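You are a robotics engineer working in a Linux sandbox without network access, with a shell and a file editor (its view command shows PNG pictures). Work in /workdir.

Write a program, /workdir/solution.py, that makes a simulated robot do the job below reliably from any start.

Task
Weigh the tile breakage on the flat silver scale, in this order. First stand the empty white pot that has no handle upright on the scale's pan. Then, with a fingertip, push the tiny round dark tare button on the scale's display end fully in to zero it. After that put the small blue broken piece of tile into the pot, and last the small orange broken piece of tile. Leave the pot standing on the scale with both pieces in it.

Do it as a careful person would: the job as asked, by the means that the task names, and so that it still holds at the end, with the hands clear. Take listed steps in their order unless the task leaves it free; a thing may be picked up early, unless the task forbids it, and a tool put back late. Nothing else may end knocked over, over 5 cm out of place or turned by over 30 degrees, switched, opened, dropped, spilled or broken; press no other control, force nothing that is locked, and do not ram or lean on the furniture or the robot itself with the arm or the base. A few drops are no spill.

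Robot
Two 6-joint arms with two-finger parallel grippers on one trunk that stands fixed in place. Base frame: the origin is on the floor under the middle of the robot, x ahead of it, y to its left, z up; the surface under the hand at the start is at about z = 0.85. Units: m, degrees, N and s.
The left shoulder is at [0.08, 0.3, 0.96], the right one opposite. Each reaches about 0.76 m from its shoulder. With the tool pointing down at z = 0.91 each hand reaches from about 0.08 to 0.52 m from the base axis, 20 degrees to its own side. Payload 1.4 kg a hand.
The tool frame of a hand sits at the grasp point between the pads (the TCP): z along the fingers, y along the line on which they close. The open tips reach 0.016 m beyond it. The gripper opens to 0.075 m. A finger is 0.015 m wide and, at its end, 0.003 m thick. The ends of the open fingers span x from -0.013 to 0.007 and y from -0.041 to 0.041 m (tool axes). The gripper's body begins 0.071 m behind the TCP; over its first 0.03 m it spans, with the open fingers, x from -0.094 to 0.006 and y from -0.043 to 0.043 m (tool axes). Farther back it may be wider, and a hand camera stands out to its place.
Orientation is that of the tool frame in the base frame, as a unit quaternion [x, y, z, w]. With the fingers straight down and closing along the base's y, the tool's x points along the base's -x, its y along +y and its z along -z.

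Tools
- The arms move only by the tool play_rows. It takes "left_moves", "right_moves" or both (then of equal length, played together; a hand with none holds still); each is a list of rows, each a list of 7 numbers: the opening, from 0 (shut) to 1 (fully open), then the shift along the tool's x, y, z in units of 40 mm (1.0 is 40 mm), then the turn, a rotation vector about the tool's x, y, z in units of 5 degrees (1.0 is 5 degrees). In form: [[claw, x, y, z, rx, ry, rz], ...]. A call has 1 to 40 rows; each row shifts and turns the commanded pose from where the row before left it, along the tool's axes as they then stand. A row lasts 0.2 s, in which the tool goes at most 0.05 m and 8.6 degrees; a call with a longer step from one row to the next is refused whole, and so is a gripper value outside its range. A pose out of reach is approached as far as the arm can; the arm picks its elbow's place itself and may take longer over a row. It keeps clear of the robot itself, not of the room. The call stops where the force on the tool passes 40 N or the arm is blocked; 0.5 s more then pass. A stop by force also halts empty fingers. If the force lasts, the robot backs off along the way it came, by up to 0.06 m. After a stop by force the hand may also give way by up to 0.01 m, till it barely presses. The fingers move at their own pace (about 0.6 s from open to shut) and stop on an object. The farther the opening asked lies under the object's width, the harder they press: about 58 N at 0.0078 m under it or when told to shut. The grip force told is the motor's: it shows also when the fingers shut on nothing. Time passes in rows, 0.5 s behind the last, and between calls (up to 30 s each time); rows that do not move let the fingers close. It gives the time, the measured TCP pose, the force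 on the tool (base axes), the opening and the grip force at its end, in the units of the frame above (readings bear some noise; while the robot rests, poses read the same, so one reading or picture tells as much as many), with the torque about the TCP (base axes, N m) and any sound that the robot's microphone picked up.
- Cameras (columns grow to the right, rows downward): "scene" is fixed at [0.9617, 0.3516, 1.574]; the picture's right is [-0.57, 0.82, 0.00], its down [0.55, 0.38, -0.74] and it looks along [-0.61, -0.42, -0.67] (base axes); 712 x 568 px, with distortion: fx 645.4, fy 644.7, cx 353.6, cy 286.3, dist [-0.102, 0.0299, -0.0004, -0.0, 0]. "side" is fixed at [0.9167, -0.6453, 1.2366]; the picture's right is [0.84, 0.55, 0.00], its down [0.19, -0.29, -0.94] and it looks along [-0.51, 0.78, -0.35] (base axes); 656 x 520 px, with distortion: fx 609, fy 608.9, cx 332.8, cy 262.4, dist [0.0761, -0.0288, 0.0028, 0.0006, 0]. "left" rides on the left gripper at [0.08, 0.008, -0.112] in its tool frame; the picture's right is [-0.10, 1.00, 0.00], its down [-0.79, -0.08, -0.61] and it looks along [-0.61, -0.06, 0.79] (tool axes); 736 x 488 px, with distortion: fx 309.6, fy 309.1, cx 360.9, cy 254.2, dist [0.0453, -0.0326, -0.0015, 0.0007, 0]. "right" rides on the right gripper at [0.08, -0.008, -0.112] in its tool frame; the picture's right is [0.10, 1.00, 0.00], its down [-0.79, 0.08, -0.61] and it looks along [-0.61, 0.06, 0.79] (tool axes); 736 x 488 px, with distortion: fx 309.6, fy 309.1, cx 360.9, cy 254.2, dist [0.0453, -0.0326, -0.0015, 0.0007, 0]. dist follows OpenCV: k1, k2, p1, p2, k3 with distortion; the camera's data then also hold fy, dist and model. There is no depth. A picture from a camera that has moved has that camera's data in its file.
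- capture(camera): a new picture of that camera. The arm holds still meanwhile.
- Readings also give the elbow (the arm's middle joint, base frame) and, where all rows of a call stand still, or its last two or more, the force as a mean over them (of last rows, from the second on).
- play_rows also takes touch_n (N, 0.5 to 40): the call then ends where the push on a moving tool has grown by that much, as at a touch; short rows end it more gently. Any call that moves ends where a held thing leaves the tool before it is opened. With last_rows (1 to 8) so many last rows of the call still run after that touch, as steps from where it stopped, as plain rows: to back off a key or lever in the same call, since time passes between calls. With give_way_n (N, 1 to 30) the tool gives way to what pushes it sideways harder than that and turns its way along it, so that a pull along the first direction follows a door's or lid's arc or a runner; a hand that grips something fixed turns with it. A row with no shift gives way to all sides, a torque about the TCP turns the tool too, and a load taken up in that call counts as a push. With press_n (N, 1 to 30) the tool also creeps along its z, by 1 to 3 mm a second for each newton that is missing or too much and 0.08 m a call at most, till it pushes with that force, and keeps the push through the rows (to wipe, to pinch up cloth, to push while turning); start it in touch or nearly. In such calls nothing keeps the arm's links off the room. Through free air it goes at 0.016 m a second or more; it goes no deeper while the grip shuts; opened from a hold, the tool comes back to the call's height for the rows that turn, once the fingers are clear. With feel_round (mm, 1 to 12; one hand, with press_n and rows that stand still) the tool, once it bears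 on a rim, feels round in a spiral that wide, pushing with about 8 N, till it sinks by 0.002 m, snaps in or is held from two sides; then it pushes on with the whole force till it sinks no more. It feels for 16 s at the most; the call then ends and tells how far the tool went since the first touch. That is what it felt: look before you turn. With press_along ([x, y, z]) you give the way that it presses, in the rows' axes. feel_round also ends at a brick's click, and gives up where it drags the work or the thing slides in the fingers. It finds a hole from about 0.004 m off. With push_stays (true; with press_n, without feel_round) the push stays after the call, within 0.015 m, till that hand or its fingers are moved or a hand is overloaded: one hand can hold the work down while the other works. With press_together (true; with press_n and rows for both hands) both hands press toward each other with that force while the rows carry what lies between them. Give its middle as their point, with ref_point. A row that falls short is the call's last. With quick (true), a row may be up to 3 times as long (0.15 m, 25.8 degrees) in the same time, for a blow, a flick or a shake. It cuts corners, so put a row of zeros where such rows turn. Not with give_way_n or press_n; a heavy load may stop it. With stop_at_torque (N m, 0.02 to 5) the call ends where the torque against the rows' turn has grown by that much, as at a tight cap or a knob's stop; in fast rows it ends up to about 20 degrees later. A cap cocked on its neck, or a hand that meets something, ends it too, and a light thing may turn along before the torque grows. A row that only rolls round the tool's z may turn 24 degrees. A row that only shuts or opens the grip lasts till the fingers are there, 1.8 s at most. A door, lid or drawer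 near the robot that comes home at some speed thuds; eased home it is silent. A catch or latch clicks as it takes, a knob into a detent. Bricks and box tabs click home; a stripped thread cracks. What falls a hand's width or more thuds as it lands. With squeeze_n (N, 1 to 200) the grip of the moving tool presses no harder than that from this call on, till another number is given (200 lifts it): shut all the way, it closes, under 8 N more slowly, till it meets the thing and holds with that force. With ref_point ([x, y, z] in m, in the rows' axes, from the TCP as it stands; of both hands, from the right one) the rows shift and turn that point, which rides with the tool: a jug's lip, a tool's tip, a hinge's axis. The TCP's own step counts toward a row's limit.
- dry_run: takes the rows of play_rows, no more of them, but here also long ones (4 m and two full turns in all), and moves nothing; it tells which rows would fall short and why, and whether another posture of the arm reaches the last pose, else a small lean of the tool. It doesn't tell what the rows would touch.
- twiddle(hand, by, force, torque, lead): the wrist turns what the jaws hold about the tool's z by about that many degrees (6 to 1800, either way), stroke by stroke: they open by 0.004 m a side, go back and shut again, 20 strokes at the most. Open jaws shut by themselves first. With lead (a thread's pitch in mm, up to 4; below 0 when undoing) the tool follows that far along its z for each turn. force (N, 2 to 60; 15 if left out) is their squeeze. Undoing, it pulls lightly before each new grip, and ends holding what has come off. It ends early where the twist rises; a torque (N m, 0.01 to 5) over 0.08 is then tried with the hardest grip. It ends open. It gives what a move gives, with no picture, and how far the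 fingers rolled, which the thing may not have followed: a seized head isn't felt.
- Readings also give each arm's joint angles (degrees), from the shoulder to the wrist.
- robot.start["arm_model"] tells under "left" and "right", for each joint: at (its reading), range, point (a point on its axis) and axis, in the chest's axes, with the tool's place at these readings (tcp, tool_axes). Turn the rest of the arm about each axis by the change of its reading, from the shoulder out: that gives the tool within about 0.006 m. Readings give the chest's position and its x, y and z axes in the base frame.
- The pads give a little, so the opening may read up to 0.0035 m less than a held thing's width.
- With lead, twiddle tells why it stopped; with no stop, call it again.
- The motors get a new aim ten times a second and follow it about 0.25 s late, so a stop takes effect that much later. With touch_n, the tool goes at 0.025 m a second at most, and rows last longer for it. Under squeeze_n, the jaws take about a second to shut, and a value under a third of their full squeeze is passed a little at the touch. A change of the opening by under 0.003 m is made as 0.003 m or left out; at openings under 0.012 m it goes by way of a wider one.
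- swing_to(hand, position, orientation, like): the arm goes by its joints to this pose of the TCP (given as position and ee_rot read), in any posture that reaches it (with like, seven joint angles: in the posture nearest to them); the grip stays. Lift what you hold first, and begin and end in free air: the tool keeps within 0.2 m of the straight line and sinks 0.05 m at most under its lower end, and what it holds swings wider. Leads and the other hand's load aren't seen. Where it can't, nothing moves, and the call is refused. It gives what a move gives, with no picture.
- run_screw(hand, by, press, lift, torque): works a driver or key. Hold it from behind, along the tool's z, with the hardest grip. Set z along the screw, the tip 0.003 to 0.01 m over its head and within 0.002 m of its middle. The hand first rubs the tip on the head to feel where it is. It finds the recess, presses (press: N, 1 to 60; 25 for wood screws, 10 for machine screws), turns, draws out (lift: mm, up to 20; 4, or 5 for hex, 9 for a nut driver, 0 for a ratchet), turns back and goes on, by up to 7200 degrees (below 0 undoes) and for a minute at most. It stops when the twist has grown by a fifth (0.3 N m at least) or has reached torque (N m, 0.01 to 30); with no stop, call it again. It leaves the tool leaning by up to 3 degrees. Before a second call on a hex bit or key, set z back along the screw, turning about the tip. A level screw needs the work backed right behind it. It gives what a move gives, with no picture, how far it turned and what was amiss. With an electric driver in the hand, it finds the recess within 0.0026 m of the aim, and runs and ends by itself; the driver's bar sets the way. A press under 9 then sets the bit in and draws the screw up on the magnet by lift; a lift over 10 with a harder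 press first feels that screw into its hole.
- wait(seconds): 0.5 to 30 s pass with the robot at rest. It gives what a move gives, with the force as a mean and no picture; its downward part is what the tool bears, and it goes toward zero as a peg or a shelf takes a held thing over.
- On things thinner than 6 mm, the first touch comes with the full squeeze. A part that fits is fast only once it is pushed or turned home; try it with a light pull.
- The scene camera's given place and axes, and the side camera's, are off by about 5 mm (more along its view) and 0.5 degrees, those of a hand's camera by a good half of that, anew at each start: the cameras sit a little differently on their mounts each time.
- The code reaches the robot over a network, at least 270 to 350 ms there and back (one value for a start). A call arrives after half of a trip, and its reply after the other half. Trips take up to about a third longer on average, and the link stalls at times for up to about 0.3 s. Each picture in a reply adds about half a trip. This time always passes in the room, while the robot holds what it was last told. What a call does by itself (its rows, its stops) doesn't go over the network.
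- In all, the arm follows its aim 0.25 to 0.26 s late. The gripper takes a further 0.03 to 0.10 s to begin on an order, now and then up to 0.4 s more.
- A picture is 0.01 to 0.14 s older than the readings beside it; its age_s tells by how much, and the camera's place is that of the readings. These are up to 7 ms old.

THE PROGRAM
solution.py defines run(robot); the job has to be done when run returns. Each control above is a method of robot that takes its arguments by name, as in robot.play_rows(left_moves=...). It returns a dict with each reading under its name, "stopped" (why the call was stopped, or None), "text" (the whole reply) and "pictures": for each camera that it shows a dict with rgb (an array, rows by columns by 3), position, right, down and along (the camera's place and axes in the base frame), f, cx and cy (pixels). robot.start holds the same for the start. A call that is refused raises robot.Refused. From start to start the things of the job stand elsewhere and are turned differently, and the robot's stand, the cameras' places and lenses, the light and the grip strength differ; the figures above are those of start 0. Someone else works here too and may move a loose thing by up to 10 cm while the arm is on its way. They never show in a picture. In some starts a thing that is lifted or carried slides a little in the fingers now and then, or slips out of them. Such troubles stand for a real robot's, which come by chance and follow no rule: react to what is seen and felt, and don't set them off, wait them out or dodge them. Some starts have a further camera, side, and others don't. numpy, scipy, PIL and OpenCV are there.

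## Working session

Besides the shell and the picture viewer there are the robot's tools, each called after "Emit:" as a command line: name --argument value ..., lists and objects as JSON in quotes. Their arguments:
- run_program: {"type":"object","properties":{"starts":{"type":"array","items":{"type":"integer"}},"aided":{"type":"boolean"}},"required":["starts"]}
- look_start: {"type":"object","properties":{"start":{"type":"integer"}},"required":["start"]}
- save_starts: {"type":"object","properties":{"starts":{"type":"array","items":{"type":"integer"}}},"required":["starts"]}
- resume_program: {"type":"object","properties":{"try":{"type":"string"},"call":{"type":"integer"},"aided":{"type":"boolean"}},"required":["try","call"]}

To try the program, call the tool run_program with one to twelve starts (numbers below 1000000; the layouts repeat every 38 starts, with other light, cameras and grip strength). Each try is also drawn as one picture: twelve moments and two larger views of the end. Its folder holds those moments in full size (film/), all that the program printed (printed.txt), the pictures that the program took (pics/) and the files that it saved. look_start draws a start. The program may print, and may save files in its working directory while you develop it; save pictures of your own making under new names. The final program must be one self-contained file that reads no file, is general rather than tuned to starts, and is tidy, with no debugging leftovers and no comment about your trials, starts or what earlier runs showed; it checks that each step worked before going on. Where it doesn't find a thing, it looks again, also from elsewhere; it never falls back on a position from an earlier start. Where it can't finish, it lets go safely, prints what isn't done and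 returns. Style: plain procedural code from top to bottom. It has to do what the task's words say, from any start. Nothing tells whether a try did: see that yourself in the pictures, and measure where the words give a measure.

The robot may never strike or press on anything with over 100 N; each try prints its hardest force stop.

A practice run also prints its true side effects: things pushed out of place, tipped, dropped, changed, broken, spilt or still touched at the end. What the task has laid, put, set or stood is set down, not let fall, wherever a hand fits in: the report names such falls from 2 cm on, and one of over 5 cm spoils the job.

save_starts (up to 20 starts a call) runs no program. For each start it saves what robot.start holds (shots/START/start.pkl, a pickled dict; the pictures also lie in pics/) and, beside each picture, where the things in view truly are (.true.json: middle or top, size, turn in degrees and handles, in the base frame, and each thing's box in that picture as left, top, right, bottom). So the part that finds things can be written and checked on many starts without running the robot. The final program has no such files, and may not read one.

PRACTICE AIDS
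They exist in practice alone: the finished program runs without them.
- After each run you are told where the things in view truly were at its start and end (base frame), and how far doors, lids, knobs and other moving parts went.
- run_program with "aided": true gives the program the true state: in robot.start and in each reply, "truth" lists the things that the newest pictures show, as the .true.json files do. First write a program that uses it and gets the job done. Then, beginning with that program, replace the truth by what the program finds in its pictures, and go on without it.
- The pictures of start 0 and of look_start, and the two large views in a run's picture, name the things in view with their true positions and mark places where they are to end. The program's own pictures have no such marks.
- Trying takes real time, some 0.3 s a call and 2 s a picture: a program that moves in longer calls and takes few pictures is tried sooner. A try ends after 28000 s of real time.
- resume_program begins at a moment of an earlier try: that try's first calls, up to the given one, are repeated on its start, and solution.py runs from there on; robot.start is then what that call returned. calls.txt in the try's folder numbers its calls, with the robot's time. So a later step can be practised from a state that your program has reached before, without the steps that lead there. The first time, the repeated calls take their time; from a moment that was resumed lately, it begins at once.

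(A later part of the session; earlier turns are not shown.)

```bash
cd /workdir; mkdir -p dev; cat > dev/summ.py <<'E'
import pickle, json, glob, sys, numpy as np
for s in sorted(int(p.split('/')[1]) for p in glob.glob('shots/*/start.pkl')):
    st=pickle.load(open(f'shots/{s}/start.pkl','rb'))
    T={}
    for c in st['pictures']:
        for t in json.load(open(f'shots/{s}/pics/000_{c}.true.json'))['things']:
            T.setdefault((t['name'],tuple(t.get('centre',t.get('top')))),t)
    print('---',s,list(st['pictures']), 'L',st['left_position'],'R',st['right_position'], 'scene',np.round(st['pictures']['scene']['position'],2), st['pictures']['scene']['rgb'].shape, round(st['pictures']['scene']['f']))
    for (n,c),t in T.items():
        if any(k in n for k in ('pot','scale','piece')):
            print('    ',n,c,t.get('size'),t.get('yaw'))
    print('     others:',[n for (n,c) in T if not any(k in n for k in ('pot','scale','piece','drawer'))])
E
python3 dev/summ.py
```

```text
--- 0 ['scene', 'right', 'left', 'side'] L [0.3976, 0.3021, 0.885] R [0.3965, -0.2979, 0.8841] scene [0.96 0.35 1.57] (568, 712, 3) 645
     mixing pot (0.544, 0.225, 0.908) [0.104, 0.101, 0.115] -106.0
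     kitchen scale pan (0.558, -0.05, 0.868) [0.146, 0.14] -90.0
     kitchen scale tare button (0.454, -0.105, 0.869) None None
     broken tile piece (0.48, -0.191, 0.859) [0.065, 0.046, 0.018] -13.0
     broken tile piece (0.593, -0.26, 0.859) [0.065, 0.046, 0.018] 11.0
     kitchen scale (0.54, -0.05, 0.859) [0.17, 0.22, 0.018] -90.0
     others: ['sanding block', 'hand mould', 'sponge', 'flower tile', 'ring stencil', 'paint brush', 'unpressed blue-faced cake']
--- 1 ['scene', 'right', 'left', 'side'] L [0.396, 0.3013, 0.8845] R [0.3965, -0.2998, 0.8841] scene [1.04 0.18 1.54] (568, 712, 3) 688
     mixing pot (0.436, 0.169, 0.908) [0.104, 0.101, 0.115] 175.0
     kitchen scale pan (0.508, 0.0, 0.868) [0.146, 0.14] -90.0
     kitchen scale tare button (0.404, -0.055, 0.869) None None
     broken tile piece (0.457, -0.193, 0.859) [0.065, 0.046, 0.018] 25.0
     broken tile piece (0.558, -0.257, 0.859) [0.065, 0.046, 0.018] 27.0
     kitchen scale (0.49, 0.0, 0.859) [0.17, 0.22, 0.018] -90.0
     others: ['sanding block', 'sponge', 'hand mould', 'ring stencil', 'paint brush', 'flower tile', 'unpressed blue-faced cake']
--- 2 ['scene', 'right', 'left', 'side'] L [0.3973, 0.2988, 0.8865] R [0.398, -0.301, 0.8858] scene [0.91 0.25 1.65] (568, 712, 3) 688
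     mixing pot (0.503, 0.111, 0.908) [0.104, 0.101, 0.115] -128.0
     kitchen scale pan (0.508, -0.1, 0.868) [0.146, 0.14] -90.0
     kitchen scale tare button (0.404, -0.155, 0.869) None None
     broken tile piece (0.428, -0.254, 0.859) [0.065, 0.046, 0.018] -174.0
     broken tile piece (0.547, -0.306, 0.859) [0.065, 0.046, 0.018] -107.0
     kitchen scale (0.49, -0.1, 0.859) [0.17, 0.22, 0.018] -90.0
     others: ['sanding block', 'flower tile', 'hand mould', 'unpressed blue-faced cake', 'sponge', 'ring stencil']
--- 3 ['scene', 'right', 'left', 'side'] L [0.3066, 0.3003, 0.8849] R [0.3976, -0.2971, 0.8843] scene [ 0.86 -0.67  1.46] (568, 712, 3) 540
     mixing pot (0.492, 0.274, 0.908) [0.104, 0.101, 0.115] -171.0
     kitchen scale pan (0.558, -0.05, 0.868) [0.146, 0.14] -90.0
     kitchen scale tare button (0.454, -0.105, 0.869) None None
     broken tile piece (0.481, -0.265, 0.859) [0.065, 0.046, 0.018] 96.0
     broken tile piece (0.572, -0.355, 0.859) [0.065, 0.046, 0.018] -16.0
     kitchen scale (0.54, -0.05, 0.859) [0.17, 0.22, 0.018] -90.0
     others: ['sanding block', 'sponge', 'flower tile', 'paint brush']
--- 4 ['scene', 'right', 'left', 'side'] L [0.3035, 0.2977, 0.8878] R [0.3975, -0.2997, 0.8852] scene [ 1.11 -0.07  1.46] (568, 712, 3) 656
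     mixing pot (0.516, 0.225, 0.908) [0.104, 0.101, 0.115] 84.0
     kitchen scale pan (0.558, 0.0, 0.868) [0.146, 0.14] -90.0
     kitchen scale tare button (0.454, -0.055, 0.869) None None
     broken tile piece (0.463, -0.155, 0.859) [0.065, 0.046, 0.018] 10.0
     broken tile piece (0.631, -0.169, 0.859) [0.065, 0.046, 0.018] 74.0
     kitchen scale (0.54, 0.0, 0.859) [0.17, 0.22, 0.018] -90.0
     others: ['sanding block', 'sponge', 'paint brush', 'flower tile']
--- 5 ['scene', 'right', 'left', 'side'] L [0.3976, 0.3005, 0.8869] R [0.3981, -0.2979, 0.886] scene [1.   0.23 1.55] (568, 712, 3) 687
     mixing pot (0.528, 0.134, 0.908) [0.104, 0.101, 0.115] 145.0
     kitchen scale pan (0.508, -0.1, 0.868) [0.146, 0.14] -90.0
     kitchen scale tare button (0.404, -0.155, 0.869) None None
     broken tile piece (0.368, -0.271, 0.859) [0.065, 0.046, 0.018] 89.0
     broken tile piece (0.501, -0.338, 0.859) [0.065, 0.046, 0.018] -39.0
     kitchen scale (0.49, -0.1, 0.859) [0.17, 0.22, 0.018] -90.0
     others: ['sanding block', 'flower tile', 'hand mould', 'unpressed blue-faced cake', 'sponge', 'ring stencil']
--- 6 ['scene', 'right', 'left', 'side'] L [0.3064, 0.3024, 0.8851] R [0.3973, -0.3021, 0.8844] scene [ 0.91 -0.45  1.58] (568, 712, 3) 538
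     mixing pot (0.505, 0.212, 0.908) [0.104, 0.101, 0.115] 117.0
     kitchen scale pan (0.558, -0.05, 0.868) [0.146, 0.14] -90.0
     kitchen scale tare button (0.454, -0.105, 0.869) None None
     broken tile piece (0.456, -0.21, 0.859) [0.065, 0.046, 0.018] 144.0
     broken tile piece (0.587, -0.287, 0.859) [0.065, 0.046, 0.018] -74.0
     kitchen scale (0.54, -0.05, 0.859) [0.17, 0.22, 0.018] -90.0
     others: ['sanding block', 'sponge', 'flower tile', 'paint brush']
--- 7 ['scene', 'right', 'left', 'side'] L [0.3979, 0.2996, 0.8855] R [0.3981, -0.2976, 0.8844] scene [ 0.85 -0.59  1.6 ] (568, 712, 3) 505
     mixing pot (0.521, 0.167, 0.908) [0.104, 0.101, 0.115] 4.0
     kitchen scale pan (0.558, -0.1, 0.868) [0.146, 0.14] -90.0
     kitchen scale tare button (0.454, -0.155, 0.869) None None
     broken tile piece (0.512, -0.234, 0.859) [0.065, 0.046, 0.018] 100.0
     broken tile piece (0.654, -0.336, 0.859) [0.065, 0.046, 0.018] 19.0
     kitchen scale (0.54, -0.1, 0.859) [0.17, 0.22, 0.018] -90.0
     others: ['sanding block', 'flower tile', 'hand mould', 'unpressed blue-faced cake', 'sponge']
--- 8 ['scene', 'right', 'left', 'side'] L [0.3965, 0.3032, 0.8847] R [0.3933, -0.2978, 0.8841] scene [ 1.01 -0.54  1.51] (568, 712, 3) 543
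     mixing pot (0.515, 0.182, 0.908) [0.104, 0.101, 0.115] -26.0
     kitchen scale pan (0.558, -0.1, 0.868) [0.146, 0.14] -90.0
     kitchen scale tare button (0.454, -0.155, 0.869) None None
     broken tile piece (0.598, -0.261, 0.859) [0.065, 0.046, 0.018] 17.0
     broken tile piece (0.628, -0.349, 0.859) [0.065, 0.046, 0.018] -137.0
     kitchen scale (0.54, -0.1, 0.859) [0.17, 0.22, 0.018] -90.0
     others: ['sanding block', 'flower tile', 'hand mould', 'unpressed blue-faced cake', 'sponge']
--- 9 ['scene', 'right', 'left', 'side'] L [0.3978, 0.2981, 0.8851] R [0.3971, -0.3026, 0.8844] scene [ 1.   -0.24  1.71] (568, 712, 3) 625
     mixing pot (0.468, 0.081, 0.908) [0.104, 0.101, 0.115] 78.0
     kitchen scale pan (0.558, -0.1, 0.868) [0.146, 0.14] -90.0
     kitchen scale tare button (0.454, -0.155, 0.869) None None
     broken tile piece (0.506, -0.339, 0.859) [0.065, 0.046, 0.018] -76.0
     broken tile piece (0.627, -0.364, 0.859) [0.065, 0.046, 0.018] 151.0
     kitchen scale (0.54, -0.1, 0.859) [0.17, 0.22, 0.018] -90.0
     others: ['sanding block', 'flower tile', 'hand mould', 'sponge', 'unpressed blue-faced cake']
--- 10 ['scene', 'right', 'left', 'side'] L [0.3057, 0.3002, 0.8854] R [0.3986, -0.2977, 0.8848] scene [ 1.1  -0.85  1.63] (568, 712, 3) 688
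     mixing pot (0.512, 0.234, 0.908) [0.104, 0.101, 0.115] -153.0
     kitchen scale pan (0.558, -0.05, 0.868) [0.146, 0.14] -90.0
     kitchen scale tare button (0.454, -0.105, 0.869) None None
     broken tile piece (0.44, -0.313, 0.859) [0.065, 0.046, 0.018] 32.0
     broken tile piece (0.527, -0.364, 0.859) [0.065, 0.046, 0.018] 101.0
     kitchen scale (0.54, -0.05, 0.859) [0.17, 0.22, 0.018] -90.0
     others: ['sanding block', 'sponge', 'flower tile', 'paint brush']
--- 11 ['scene', 'right', 'left', 'side'] L [0.3967, 0.3026, 0.8858] R [0.3978, -0.301, 0.8846] scene [1.04 0.71 1.67] (568, 712, 3) 688
     mixing pot (0.537, 0.141, 0.908) [0.104, 0.101, 0.115] 13.0
     kitchen scale pan (0.508, -0.05, 0.868) [0.146, 0.14] -90.0
     kitchen scale tare button (0.404, -0.105, 0.869) None None
     broken tile piece (0.398, -0.191, 0.859) [0.065, 0.046, 0.018] 113.0
     broken tile piece (0.449, -0.273, 0.859) [0.065, 0.046, 0.018] 15.0
     kitchen scale (0.49, -0.05, 0.859) [0.17, 0.22, 0.018] -90.0
     others: ['sanding block', 'hand mould', 'sponge', 'flower tile', 'ring stencil', 'unpressed blue-faced cake', 'paint brush']
--- 12 ['scene', 'right', 'left', 'side'] L [0.3037, 0.3024, 0.8903] R [0.398, -0.3007, 0.8855] scene [0.3  0.57 1.68] (568, 712, 3) 538
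     mixing pot (0.465, 0.276, 0.908) [0.104, 0.101, 0.115] 145.0
     kitchen scale pan (0.558, -0.05, 0.868) [0.146, 0.14] -90.0
     kitchen scale tare button (0.454, -0.105, 0.869) None None
     broken tile piece (0.436, -0.236, 0.859) [0.065, 0.046, 0.018] 21.0
     broken tile piece (0.542, -0.298, 0.859) [0.065, 0.046, 0.018] 68.0
     kitchen scale (0.54, -0.05, 0.859) [0.17, 0.22, 0.018] -90.0
     others: ['sanding block', 'sponge', 'flower tile', 'paint brush']
--- 13 ['scene', 'right', 'left', 'side'] L [0.3933, 0.3033, 0.8905] R [0.3976, -0.3012, 0.8836] scene [0.75 0.4  1.67] (568, 712, 3) 671
     mixing pot (0.564, 0.131, 0.908) [0.104, 0.101, 0.115] 149.0
     kitchen scale pan (0.508, -0.1, 0.868) [0.146, 0.14] -90.0
     kitchen scale tare button (0.404, -0.155, 0.869) None None
     broken tile piece (0.425, -0.298, 0.859) [0.065, 0.046, 0.018] -151.0
     broken tile piece (0.461, -0.403, 0.859) [0.065, 0.046, 0.018] 59.0
     kitchen scale (0.49, -0.1, 0.859) [0.17, 0.22, 0.018] -90.0
     others: ['sanding block', 'flower tile', 'hand mould', 'unpressed blue-faced cake', 'sponge', 'ring stencil']
--- 14 ['scene', 'right', 'left', 'side'] L [0.3057, 0.3011, 0.8846] R [0.3978, -0.2984, 0.8841] scene [1.18 0.13 1.47] (568, 712, 3) 584
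     mixing pot (0.501, 0.267, 0.908) [0.104, 0.101, 0.115] 2.0
     kitchen scale pan (0.558, -0.05, 0.868) [0.146, 0.14] -90.0
     kitchen scale tare button (0.454, -0.105, 0.869) None None
     broken tile piece (0.573, -0.257, 0.859) [0.065, 0.046, 0.018] -1.0
     broken tile piece (0.595, -0.342, 0.859) [0.065, 0.046, 0.018] 120.0
     kitchen scale (0.54, -0.05, 0.859) [0.17, 0.22, 0.018] -90.0
     others: ['sanding block', 'sponge', 'flower tile', 'paint brush']
--- 15 ['scene', 'right', 'left', 'side'] L [0.3083, 0.3024, 0.8843] R [0.3955, -0.2995, 0.8842] scene [0.14 0.72 1.94] (568, 712, 3) 688
     mixing pot (0.534, 0.271, 0.908) [0.104, 0.101, 0.115] -140.0
     kitchen scale pan (0.608, 0.0, 0.868) [0.146, 0.14] -90.0
     kitchen scale tare button (0.504, -0.055, 0.869) None None
     broken tile piece (0.541, -0.135, 0.859) [0.065, 0.046, 0.018] -170.0
     broken tile piece (0.584, -0.307, 0.859) [0.065, 0.046, 0.018] -165.0
     kitchen scale (0.59, 0.0, 0.859) [0.17, 0.22, 0.018] -90.0
     others: ['sanding block', 'sponge', 'paint brush']
--- 16 ['scene', 'right', 'left', 'side'] L [0.3969, 0.2998, 0.887] R [0.3982, -0.3003, 0.8854] scene [ 1.13 -0.56  1.86] (568, 712, 3) 688
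     mixing pot (0.582, 0.15, 0.908) [0.104, 0.101, 0.115] -30.0
     kitchen scale pan (0.558, -0.05, 0.868) [0.146, 0.14] -90.0
     kitchen scale tare button (0.454, -0.105, 0.869) None None
     broken tile piece (0.479, -0.213, 0.859) [0.065, 0.046, 0.018] 83.0
     broken tile piece (0.628, -0.28, 0.859) [0.065, 0.046, 0.018] -168.0
     kitchen scale (0.54, -0.05, 0.859) [0.17, 0.22, 0.018] -90.0
     others: ['sanding block', 'hand mould', 'sponge', 'flower tile', 'ring stencil', 'paint brush']
--- 17 ['scene', 'right', 'left', 'side'] L [0.3064, 0.2975, 0.8855] R [0.3993, -0.3008, 0.8845] scene [1.14 0.15 1.6 ] (568, 712, 3) 615
     mixing pot (0.523, 0.214, 0.908) [0.104, 0.101, 0.115] -88.0
     kitchen scale pan (0.608, -0.05, 0.868) [0.146, 0.14] -90.0
     kitchen scale tare button (0.504, -0.105, 0.869) None None
     broken tile piece (0.531, -0.297, 0.859) [0.065, 0.046, 0.018] -132.0
     broken tile piece (0.688, -0.308, 0.859) [0.065, 0.046, 0.018] 30.0
     kitchen scale (0.59, -0.05, 0.859) [0.17, 0.22, 0.018] -90.0
     others: ['sanding block', 'sponge', 'flower tile']
--- 18 ['scene', 'right', 'left', 'side'] L [0.3974, 0.3005, 0.8854] R [0.3977, -0.2975, 0.8843] scene [0.3  0.51 1.7 ] (568, 712, 3) 525
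     mixing pot (0.612, 0.123, 0.908) [0.104, 0.101, 0.115] -118.0
     kitchen scale pan (0.558, -0.05, 0.868) [0.146, 0.14] -90.0
     kitchen scale tare button (0.454, -0.105, 0.869) None None
     broken tile piece (0.508, -0.18, 0.859) [0.065, 0.046, 0.018] -10.0
     broken tile piece (0.627, -0.317, 0.859) [0.065, 0.046, 0.018] 3.0
     kitchen scale (0.54, -0.05, 0.859) [0.17, 0.22, 0.018] -90.0
     others: ['sanding block', 'hand mould', 'sponge', 'flower tile', 'ring stencil', 'paint brush', 'unpressed blue-faced cake']
--- 19 ['scene', 'right', 'left', 'side'] L [0.3945, 0.3, 0.8887] R [0.3974, -0.3012, 0.8843] scene [ 1.15 -0.1   1.58] (568, 712, 3) 667
     mixing pot (0.596, 0.229, 0.908) [0.104, 0.101, 0.115] -69.0
     kitchen scale pan (0.608, -0.05, 0.868) [0.146, 0.14] -90.0
     kitchen scale tare button (0.504, -0.105, 0.869) None None
     broken tile piece (0.578, -0.252, 0.859) [0.065, 0.046, 0.018] 180.0
     broken tile piece (0.688, -0.262, 0.859) [0.065, 0.046, 0.018] 158.0
     kitchen scale (0.59, -0.05, 0.859) [0.17, 0.22, 0.018] -90.0
     others: ['sanding block', 'sponge', 'hand mould', 'flower tile']
--- 20 ['scene', 'right', 'left', 'side'] L [0.4973, 0.3023, 0.8873] R [0.3974, -0.299, 0.8843] scene [ 1.11 -0.11  1.95] (568, 712, 3) 688
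     mixing pot (0.429, 0.293, 0.908) [0.104, 0.101, 0.115] 4.0
     kitchen scale pan (0.508, 0.0, 0.868) [0.146, 0.14] -90.0
     kitchen scale tare button (0.404, -0.055, 0.869) None None
     broken tile piece (0.395, -0.174, 0.859) [0.065, 0.046, 0.018] -107.0
     broken tile piece (0.54, -0.219, 0.859) [0.065, 0.046, 0.018] -145.0
     kitchen scale (0.49, 0.0, 0.859) [0.17, 0.22, 0.018] -90.0
     others: ['hand mould', 'ring stencil', 'sanding block', 'sponge', 'unpressed blue-faced cake', 'paint brush', 'flower tile']
--- 21 ['scene', 'right', 'left', 'side'] L [0.3081, 0.2981, 0.8853] R [0.3983, -0.2987, 0.8844] scene [0.5  0.74 1.48] (568, 712, 3) 636
     mixing pot (0.47, 0.301, 0.908) [0.104, 0.101, 0.115] -158.0
     kitchen scale pan (0.558, 0.0, 0.868) [0.146, 0.14] -90.0
     kitchen scale tare button (0.454, -0.055, 0.869) None None
     broken tile piece (0.435, -0.158, 0.859) [0.065, 0.046, 0.018] -94.0
     broken tile piece (0.514, -0.271, 0.859) [0.065, 0.046, 0.018] 90.0
     kitchen scale (0.54, 0.0, 0.859) [0.17, 0.22, 0.018] -90.0
     others: ['sanding block', 'sponge', 'paint brush', 'flower tile']
--- 22 ['scene', 'right', 'left', 'side'] L [0.4969, 0.3022, 0.8871] R [0.3939, -0.3003, 0.8852] scene [ 1.09 -0.48  1.92] (568, 712, 3) 688
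     mixing pot (0.446, 0.213, 0.908) [0.104, 0.101, 0.115] -167.0
     kitchen scale pan (0.508, -0.05, 0.868) [0.146, 0.14] -90.0
     kitchen scale tare button (0.404, -0.105, 0.869) None None
     broken tile piece (0.442, -0.202, 0.859) [0.065, 0.046, 0.018] 103.0
     broken tile piece (0.506, -0.361, 0.859) [0.065, 0.046, 0.018] -29.0
     kitchen scale (0.49, -0.05, 0.859) [0.17, 0.22, 0.018] -90.0
     others: ['hand mould', 'ring stencil', 'sanding block', 'unpressed blue-faced cake', 'sponge', 'flower tile', 'paint brush']
--- 23 ['scene', 'right', 'left', 'side'] L [0.306, 0.3023, 0.8845] R [0.3967, -0.2977, 0.8841] scene [0.56 0.58 1.67] (568, 712, 3) 614
     mixing pot (0.51, 0.237, 0.908) [0.104, 0.101, 0.115] -65.0
     kitchen scale pan (0.558, -0.05, 0.868) [0.146, 0.14] -90.0
     kitchen scale tare button (0.454, -0.105, 0.869) None None
     broken tile piece (0.573, -0.195, 0.859) [0.065, 0.046, 0.018] -80.0
     broken tile piece (0.644, -0.293, 0.859) [0.065, 0.046, 0.018] -67.0
     kitchen scale (0.54, -0.05, 0.859) [0.17, 0.22, 0.018] -90.0
     others: ['sanding block', 'sponge', 'flower tile', 'paint brush']
--- 24 ['scene', 'right', 'left', 'side'] L [0.3069, 0.3001, 0.8853] R [0.3935, -0.3015, 0.8845] scene [ 0.53 -0.44  1.69] (568, 712, 3) 535
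     mixing pot (0.507, 0.268, 0.908) [0.104, 0.101, 0.115] 38.0
     kitchen scale pan (0.558, 0.0, 0.868) [0.146, 0.14] -90.0
     kitchen scale tare button (0.454, -0.055, 0.869) None None
     broken tile piece (0.456, -0.143, 0.859) [0.065, 0.046, 0.018] -1.0
     broken tile piece (0.601, -0.192, 0.859) [0.065, 0.046, 0.018] -2.0
     kitchen scale (0.54, 0.0, 0.859) [0.17, 0.22, 0.018] -90.0
     others: ['sanding block', 'sponge', 'paint brush', 'flower tile']
--- 25 ['scene', 'right', 'left', 'side'] L [0.3026, 0.3003, 0.8879] R [0.3967, -0.2995, 0.8844] scene [0.4  0.71 1.54] (568, 712, 3) 632
     mixing pot (0.508, 0.264, 0.908) [0.104, 0.101, 0.115] 137.0
     kitchen scale pan (0.558, 0.0, 0.868) [0.146, 0.14] -90.0
     kitchen scale tare button (0.454, -0.055, 0.869) None None
     broken tile piece (0.499, -0.164, 0.859) [0.065, 0.046, 0.018] -86.0
     broken tile piece (0.614, -0.248, 0.859) [0.065, 0.046, 0.018] -19.0
     kitchen scale (0.54, 0.0, 0.859) [0.17, 0.22, 0.018] -90.0
     others: ['sanding block', 'sponge', 'paint brush', 'flower tile']
--- 26 ['scene', 'right', 'left', 'side'] L [0.3975, 0.2972, 0.8852] R [0.3974, -0.3003, 0.8843] scene [0.65 0.44 1.74] (568, 712, 3) 692
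     mixing pot (0.588, 0.158, 0.908) [0.104, 0.101, 0.115] 56.0
     kitchen scale pan (0.558, -0.05, 0.868) [0.146, 0.14] -90.0
     kitchen scale tare button (0.454, -0.105, 0.869) None None
     broken tile piece (0.573, -0.216, 0.859) [0.065, 0.046, 0.018] -153.0
     broken tile piece (0.632, -0.301, 0.859) [0.065, 0.046, 0.018] 168.0
     kitchen scale (0.54, -0.05, 0.859) [0.17, 0.22, 0.018] -90.0
     others: ['sanding block', 'hand mould', 'sponge', 'flower tile', 'ring stencil', 'paint brush']
--- 27 ['scene', 'right', 'left', 'side'] L [0.3982, 0.2972, 0.8849] R [0.3996, -0.3011, 0.8844] scene [0.74 0.56 1.56] (568, 712, 3) 688
     mixing pot (0.529, 0.113, 0.908) [0.104, 0.101, 0.115] 6.0
     kitchen scale pan (0.558, -0.05, 0.868) [0.146, 0.14] -90.0
     kitchen scale tare button (0.454, -0.105, 0.869) None None
     broken tile piece (0.44, -0.292, 0.859) [0.065, 0.046, 0.018] -164.0
     broken tile piece (0.554, -0.353, 0.859) [0.065, 0.046, 0.018] -144.0
     kitchen scale (0.54, -0.05, 0.859) [0.17, 0.22, 0.018] -90.0
     others: ['sanding block', 'hand mould', 'sponge', 'flower tile', 'ring stencil', 'paint brush']
--- 28 ['scene', 'right', 'left', 'side'] L [0.3021, 0.3003, 0.8892] R [0.3992, -0.2978, 0.8848] scene [0.17 0.44 1.69] (568, 712, 3) 521
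     mixing pot (0.512, 0.228, 0.908) [0.104, 0.101, 0.115] 13.0
     kitchen scale pan (0.558, 0.0, 0.868) [0.146, 0.14] -90.0
     kitchen scale tare button (0.454, -0.055, 0.869) None None
     broken tile piece (0.509, -0.149, 0.859) [0.065, 0.046, 0.018] 18.0
     broken tile piece (0.554, -0.26, 0.859) [0.065, 0.046, 0.018] -17.0
     kitchen scale (0.54, 0.0, 0.859) [0.17, 0.22, 0.018] -90.0
     others: ['sanding block', 'sponge', 'paint brush', 'flower tile']
--- 29 ['scene', 'right', 'left', 'side'] L [0.3061, 0.3002, 0.8849] R [0.3975, -0.3009, 0.8849] scene [ 0.73 -0.55  1.7 ] (568, 712, 3) 475
     mixing pot (0.467, 0.214, 0.908) [0.104, 0.101, 0.115] 137.0
     kitchen scale pan (0.558, -0.05, 0.868) [0.146, 0.14] -90.0
     kitchen scale tare button (0.454, -0.105, 0.869) None None
     broken tile piece (0.509, -0.199, 0.859) [0.065, 0.046, 0.018] -112.0
     broken tile piece (0.605, -0.368, 0.859) [0.065, 0.046, 0.018] 99.0
     kitchen scale (0.54, -0.05, 0.859) [0.17, 0.22, 0.018] -90.0
     others: ['sanding block', 'sponge', 'flower tile', 'paint brush']
--- 30 ['scene', 'right', 'left', 'side'] L [0.3381, 0.5161, 0.8862] R [0.3976, -0.3027, 0.8844] scene [1.09 0.4  1.58] (568, 712, 3) 645
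     mixing pot (0.453, 0.28, 0.908) [0.104, 0.101, 0.115] -97.0
     kitchen scale pan (0.508, -0.05, 0.868) [0.146, 0.14] -90.0
     kitchen scale tare button (0.404, -0.105, 0.869) None None
     broken tile piece (0.42, -0.18, 0.859) [0.065, 0.046, 0.018] -174.0
     broken tile piece (0.543, -0.344, 0.859) [0.065, 0.046, 0.018] -100.0
     kitchen scale (0.49, -0.05, 0.859) [0.17, 0.22, 0.018] -90.0
     others: ['sanding block', 'sponge', 'flower tile', 'unpressed blue-faced cake', 'paint brush']
--- 31 ['scene', 'right', 'left', 'side'] L [0.3983, 0.2991, 0.8849] R [0.3968, -0.3005, 0.8843] scene [ 1.04 -0.29  1.65] (568, 712, 3) 634
     mixing pot (0.59, 0.167, 0.908) [0.104, 0.101, 0.115] -103.0
     kitchen scale pan (0.608, -0.1, 0.868) [0.146, 0.14] -90.0
     kitchen scale tare button (0.504, -0.155, 0.869) None None
     broken tile piece (0.552, -0.265, 0.859) [0.065, 0.046, 0.018] -151.0
     broken tile piece (0.613, -0.372, 0.859) [0.065, 0.046, 0.018] -76.0
     kitchen scale (0.59, -0.1, 0.859) [0.17, 0.22, 0.018] -90.0
     others: ['sanding block', 'flower tile', 'hand mould']
--- 32 ['scene', 'right', 'left', 'side'] L [0.3985, 0.3033, 0.8858] R [0.3973, -0.3025, 0.8844] scene [ 1.15 -0.32  1.46] (568, 712, 3) 658
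     mixing pot (0.606, 0.139, 0.908) [0.104, 0.101, 0.115] -152.0
     kitchen scale pan (0.608, -0.05, 0.868) [0.146, 0.14] -90.0
     kitchen scale tare button (0.504, -0.105, 0.869) None None
     broken tile piece (0.49, -0.249, 0.859) [0.065, 0.046, 0.018] -169.0
     broken tile piece (0.631, -0.301, 0.859) [0.065, 0.046, 0.018] -57.0
     kitchen scale (0.59, -0.05, 0.859) [0.17, 0.22, 0.018] -90.0
     others: ['sanding block', 'sponge', 'hand mould']
--- 33 ['scene', 'right', 'left', 'side'] L [0.3068, 0.3005, 0.8847] R [0.3983, -0.3001, 0.8843] scene [0.2  0.47 1.77] (568, 712, 3) 519
     mixing pot (0.512, 0.29, 0.908) [0.104, 0.101, 0.115] -58.0
     kitchen scale pan (0.558, -0.05, 0.868) [0.146, 0.14] -90.0
     kitchen scale tare button (0.454, -0.105, 0.869) None None
     broken tile piece (0.456, -0.206, 0.859) [0.065, 0.046, 0.018] -121.0
     broken tile piece (0.63, -0.331, 0.859) [0.065, 0.046, 0.018] 176.0
     kitchen scale (0.54, -0.05, 0.859) [0.17, 0.22, 0.018] -90.0
     others: ['sanding block', 'sponge', 'flower tile', 'paint brush']
--- 34 ['scene', 'right', 'left', 'side'] L [0.3025, 0.3012, 0.893] R [0.3987, -0.3005, 0.8843] scene [0.07 0.76 1.87] (568, 712, 3) 688
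     mixing pot (0.509, 0.261, 0.908) [0.104, 0.101, 0.115] 8.0
     kitchen scale pan (0.558, 0.0, 0.868) [0.146, 0.14] -90.0
     kitchen scale tare button (0.454, -0.055, 0.869) None None
     broken tile piece (0.512, -0.168, 0.859) [0.065, 0.046, 0.018] -76.0
     broken tile piece (0.526, -0.31, 0.859) [0.065, 0.046, 0.018] -93.0
     kitchen scale (0.54, 0.0, 0.859) [0.17, 0.22, 0.018] -90.0
     others: ['sanding block', 'sponge', 'paint brush', 'flower tile']
--- 35 ['scene', 'right', 'left', 'side'] L [0.303, 0.3001, 0.8903] R [0.3982, -0.2993, 0.8843] scene [ 0.85 -0.41  1.69] (568, 712, 3) 500
     mixing pot (0.503, 0.227, 0.908) [0.104, 0.101, 0.115] -173.0
     kitchen scale pan (0.558, 0.0, 0.868) [0.146, 0.14] -90.0
     kitchen scale tare button (0.454, -0.055, 0.869) None None
     broken tile piece (0.491, -0.146, 0.859) [0.065, 0.046, 0.018] -161.0
     broken tile piece (0.63, -0.296, 0.859) [0.065, 0.046, 0.018] 46.0
     kitchen scale (0.54, 0.0, 0.859) [0.17, 0.22, 0.018] -90.0
     others: ['sanding block', 'sponge', 'paint brush', 'flower tile']
--- 36 ['scene', 'right', 'left', 'side'] L [0.3073, 0.3, 0.886] R [0.3979, -0.3003, 0.8853] scene [ 0.68 -0.62  1.66] (568, 712, 3) 483
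     mixing pot (0.511, 0.244, 0.908) [0.104, 0.101, 0.115] 148.0
     kitchen scale pan (0.608, -0.05, 0.868) [0.146, 0.14] -90.0
     kitchen scale tare button (0.504, -0.105, 0.869) None None
     broken tile piece (0.56, -0.183, 0.859) [0.065, 0.046, 0.018] 79.0
     broken tile piece (0.614, -0.366, 0.859) [0.065, 0.046, 0.018] -164.0
     kitchen scale (0.59, -0.05, 0.859) [0.17, 0.22, 0.018] -90.0
     others: ['sanding block', 'sponge', 'flower tile']
--- 37 ['scene', 'right', 'left', 'side'] L [0.3939, 0.2998, 0.8882] R [0.3063, -0.3021, 0.8846] scene [0.49 0.53 1.68] (568, 712, 3) 688
     mixing pot (0.527, 0.152, 0.908) [0.104, 0.101, 0.115] 23.0
     kitchen scale pan (0.508, -0.05, 0.868) [0.146, 0.14] -90.0
     kitchen scale tare button (0.404, -0.105, 0.869) None None
     broken tile piece (0.377, -0.234, 0.859) [0.065, 0.046, 0.018] 120.0
     broken tile piece (0.528, -0.297, 0.859) [0.065, 0.046, 0.018] -28.0
     kitchen scale (0.49, -0.05, 0.859) [0.17, 0.22, 0.018] -90.0
     others: ['hand mould', 'ring stencil', 'sanding block', 'unpressed blue-faced cake', 'sponge', 'flower tile']
```

```bash
cd /workdir; cat > dev/mont.py <<'E'
import cv2, sys, numpy as np
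def mont(files, out, cols=3, scale=1.0, labels=None):
    ims=[cv2.imread(f) if isinstance(f,str) else f for f in files]
    ims=[cv2.resize(i,None,fx=scale,fy=scale,interpolation=cv2.INTER_AREA if scale<1 else cv2.INTER_CUBIC) for i in ims]
    h=max(i.shape[0] for i in ims); w=max(i.shape[1] for i in ims)
    rows=(len(ims)+cols-1)//cols
    M=np.zeros((rows*h,cols*w,3),np.uint8)
    for k,i in enumerate(ims):
        r,c=divmod(k,cols); M[r*h:r*h+i.shape[0],c*w:c*w+i.shape[1]]=i
        lab=labels[k] if labels else (files[k] if isinstance(files[k],str) else str(k))
        cv2.putText(M,str(lab)[-40:],(c*w+4,r*h+14),0,0.45,(0,255,255),1)
    cv2.imwrite(out,M)
if __name__=='__main__':
    mont(sys.argv[4:],sys.argv[1],int(sys.argv[2]),float(sys.argv[3]))
E
python3 dev/mont.py dev/m1.png 4 0.7 $(for i in $(seq 0 11); do echo shots/$i/pics/000_scene.png; done)
python3 dev/mont.py dev/m2.png 4 0.7 $(for i in $(seq 12 23); do echo shots/$i/pics/000_scene.png; done)
python3 dev/mont.py dev/m3.png 4 0.7 $(for i in $(seq 24 37); do echo shots/$i/pics/000_scene.png; done)
```

```text
(no output)
```

View /workdir/dev/m1.png

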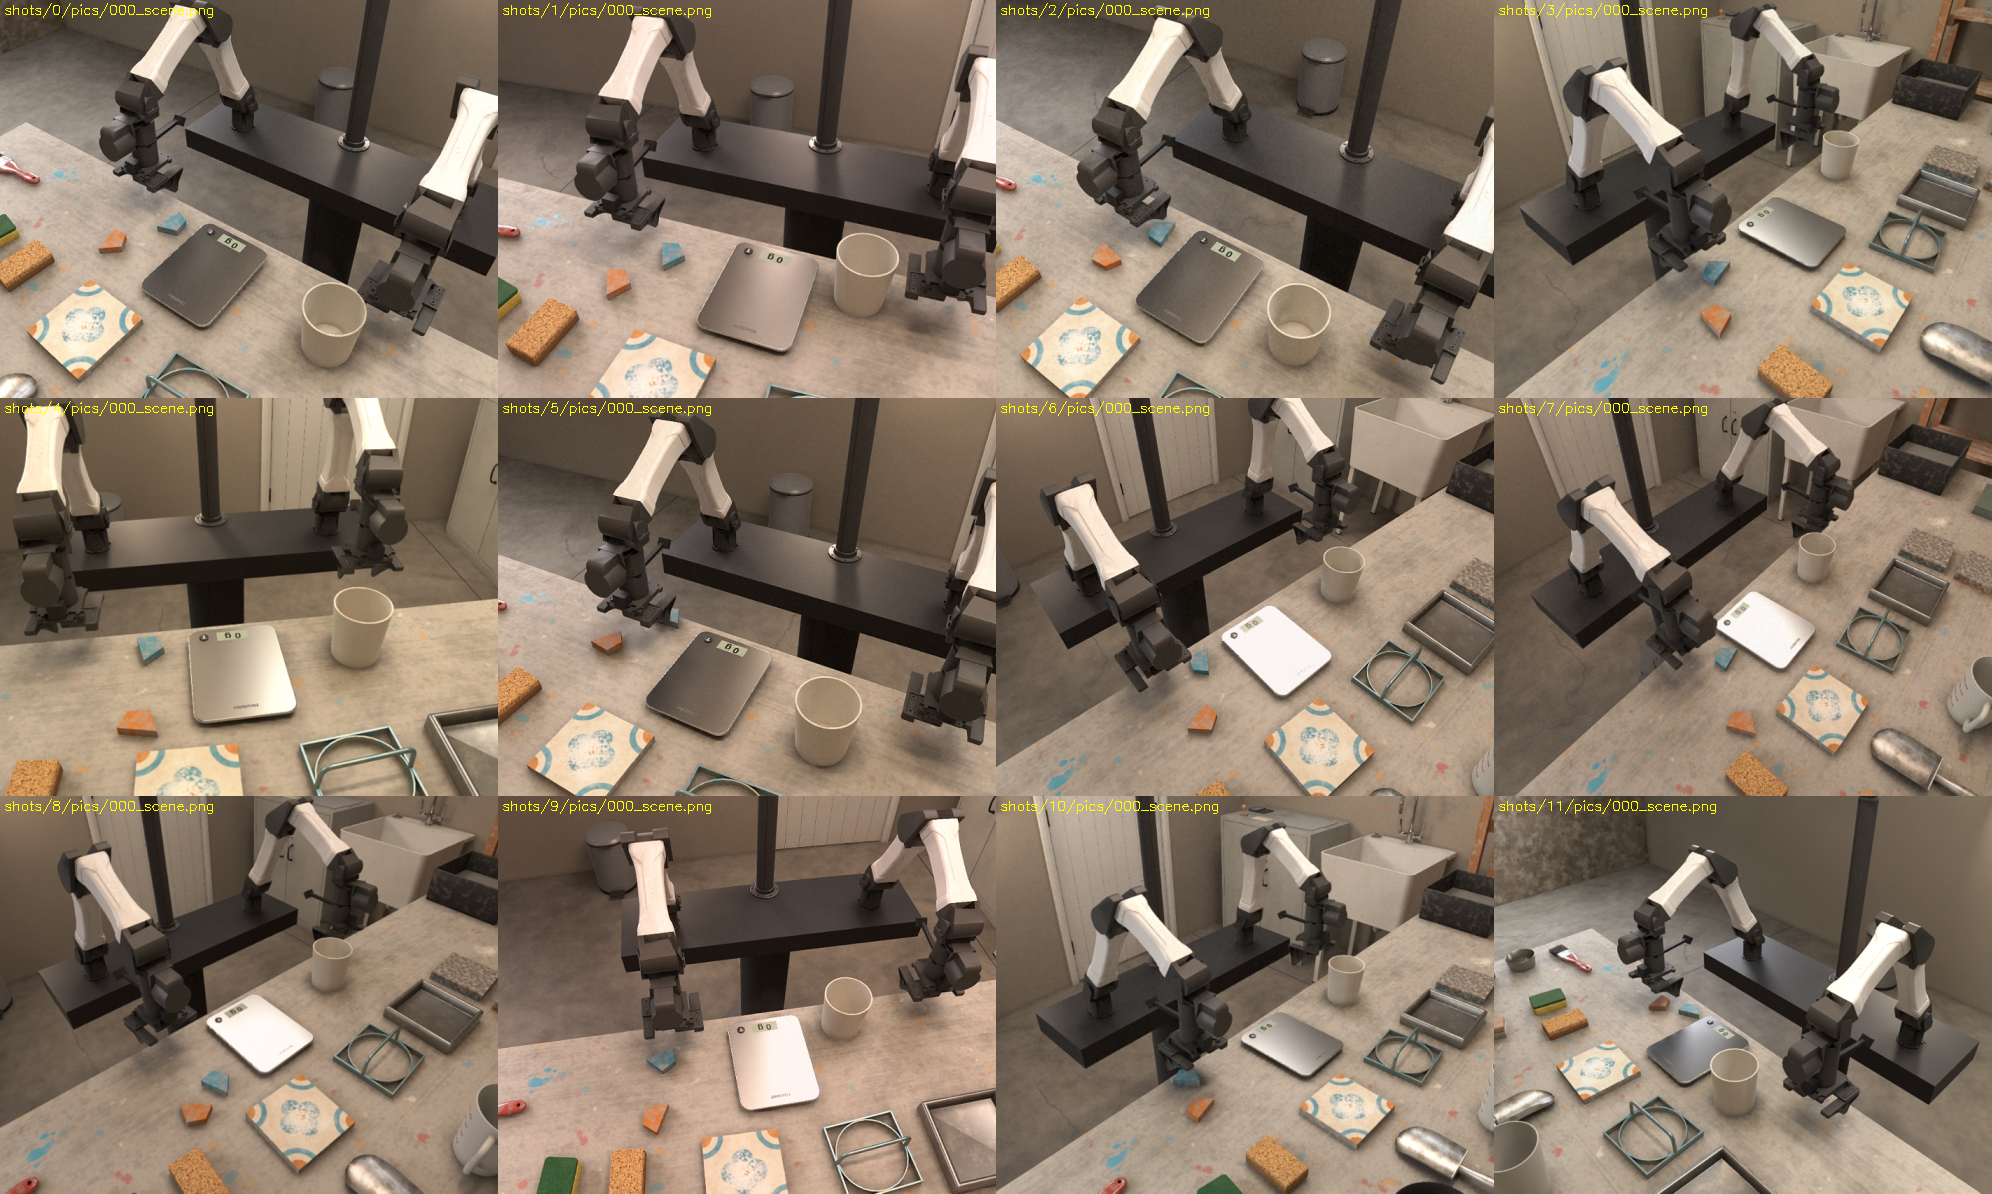

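View /workdir/dev/m2.png

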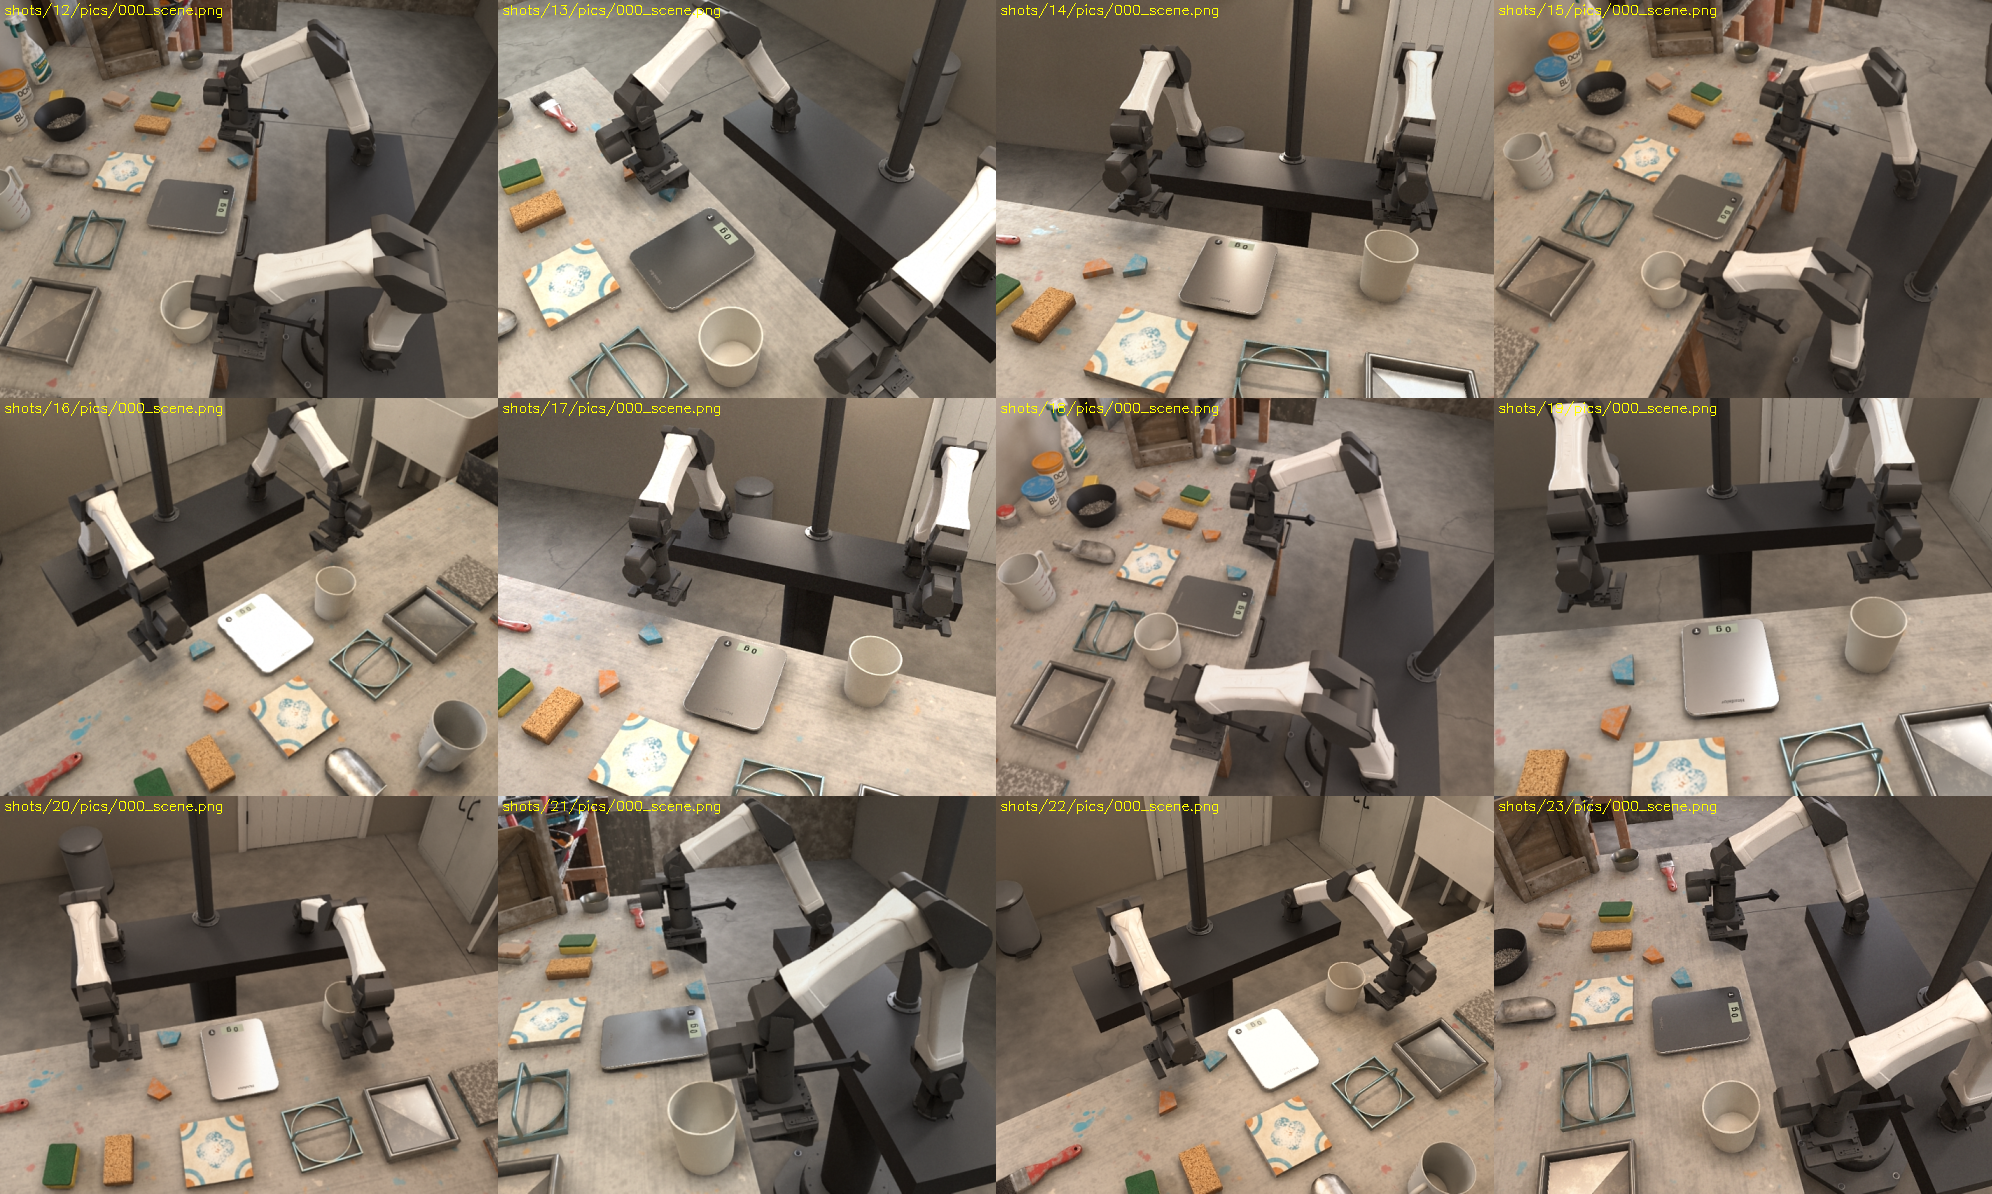

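```bash
cd /workdir; cat > dev/kin.py <<'E'
import numpy as np, pickle
from scipy.spatial.transform import Rotation as Rot
from scipy.optimize import least_squares
J=[0,1,3,4,5,6]
class Arm:
    def __init__(s,st,hand):
        m=st['arm_model'][hand]; s.m=m
        s.at=np.array(m['at'])[J]; s.rng=np.array(m['range'])[J]
        s.pt=np.array(m['point'])[J]+np.array(st['chest position']); ax=np.array(m['axis'])[J]; s.ax=ax/np.linalg.norm(ax,axis=1)[:,None]
        s.tcp=np.array(m['tcp'])+np.array(st['chest position']); s.R=Rot.from_matrix(np.array(m['tool_axes']).T).as_matrix()
    def fk(s,q,full=False):
        R=np.eye(3); t=np.zeros(3); P=[];A=[]
        for i in range(6):
            P.append(R@s.pt[i]+t); A.append(R@s.ax[i])
            Ri=Rot.from_rotvec(s.ax[i]*np.radians(q[i]-s.at[i])).as_matrix()
            t=t+R@(s.pt[i]-Ri@s.pt[i]); R=R@Ri
        if full: return R@s.tcp+t,R@s.R,np.array(P),np.array(A)
        return R@s.tcp+t,R@s.R
    def ik(s,p,R,q0=None):
        q=np.array(s.at if q0 is None else q0,float)
        for it in range(100):
            pp,RR,P,A=s.fk(q,True)
            e=np.r_[p-pp,0.3*Rot.from_matrix(R@RR.T).as_rotvec()]
            if np.linalg.norm(e)<1e-5: break
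            Jm=np.r_[np.cross(A,pp-P).T,0.3*A.T]
            dq=np.degrees(Jm.T@np.linalg.solve(Jm@Jm.T+1e-4*np.eye(6),e))
            dq*=min(1,15/np.abs(dq).max())
            q=np.clip(q+dq,s.rng[:,0],s.rng[:,1])
        return q,np.linalg.norm(e)
def toolR(heading,tilt,roll=0):
    return (Rot.from_euler('z',heading,degrees=True)*Rot.from_euler('y',180-tilt,degrees=True)*Rot.from_euler('z',roll,degrees=True)).as_matrix()
if __name__=='__main__':
    st=pickle.load(open('/workdir/shots/0/start.pkl','rb'))
    a=Arm(st,'right')
    print(toolR(0,30))
    print('max r (from yaw axis) for z, tilt')
    for z in (0.865,0.90,0.93,0.96,1.0,1.05,1.1):
        out=[]
        for t in (-20,0,10,20,30,40,50,60,70):
            q=None;best=0;lo=None
            for r in np.arange(0.2,0.8,0.005):
                qq,e=a.ik(np.array([0.06+r,-0.3,z]),toolR(0,t),q)
                if e<1e-3 and qq[2]>8:
                    best=r;q=qq;qb=qq
                    if lo is None: lo=r
            out.append(f'{t}:{lo if lo else 0:.2f}-{best:.3f}')
        print(z,out)
    print(a.ik(np.array([0.6,-0.3,0.93]),toolR(0,30)))
E
python3 dev/kin.py
python3 - <<'E'
import cv2,sys
sys.path.insert(0,'/workdir/dev')
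from mont import mont
a=cv2.imread('/workdir/shots/0/pics/000_side.png')
b=cv2.imread('/workdir/shots/21/pics/000_scene.png')
c=cv2.imread('/workdir/shots/4/pics/000_scene.png')
mont([a[200:500,0:300],a[190:490,190:490],b[40:340,130:430],c[280:580,150:450]],'/workdir/dev/m1.png',2,2.5)
E
```

```text
[[-0.8660254  0.         0.5      ]
 [ 0.         1.         0.       ]
 [-0.5        0.        -0.8660254]]
max r (from yaw axis) for z, tilt
0.865 ['-20:0.20-0.360', '0:0.20-0.465', '10:0.20-0.510', '20:0.20-0.555', '30:0.20-0.600', '40:0.20-0.640', '50:0.20-0.680', '60:0.27-0.715', '70:0.32-0.745']
0.9 ['-20:0.20-0.330', '0:0.20-0.450', '10:0.20-0.500', '20:0.20-0.545', '30:0.20-0.590', '40:0.20-0.635', '50:0.20-0.675', '60:0.20-0.710', '70:0.29-0.740']
0.93 ['-20:0.20-0.295', '0:0.20-0.430', '10:0.20-0.485', '20:0.20-0.530', '30:0.20-0.575', '40:0.20-0.625', '50:0.20-0.665', '60:0.20-0.705', '70:0.21-0.735']
0.96 ['-20:0.20-0.240', '0:0.20-0.405', '10:0.20-0.465', '20:0.20-0.515', '30:0.20-0.565', '40:0.20-0.610', '50:0.20-0.655', '60:0.20-0.695', '70:0.20-0.730']
1.0 ['-20:0.00-0.000', '0:0.20-0.355', '10:0.20-0.435', '20:0.20-0.490', '30:0.20-0.540', '40:0.20-0.590', '50:0.20-0.640', '60:0.20-0.680', '70:0.20-0.720']
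1.05 ['-20:0.00-0.000', '0:0.00-0.000', '10:0.20-0.360', '20:0.20-0.450', '30:0.20-0.505', '40:0.20-0.560', '50:0.20-0.610', '60:0.20-0.660', '70:0.20-0.700']
1.1 ['-20:0.00-0.000', '0:0.00-0.000', '10:0.00-0.000', '20:0.20-0.365', '30:0.20-0.460', '40:0.20-0.515', '50:0.20-0.575', '60:0.20-0.625', '70:0.20-0.675']
(array([-1.28410722e-02,  4.48001122e+01,  5.60631921e+01,  4.91376342e+01,
        8.99876453e+01, -9.16902016e-03]), np.float64(8.850866206056454e-07))
```

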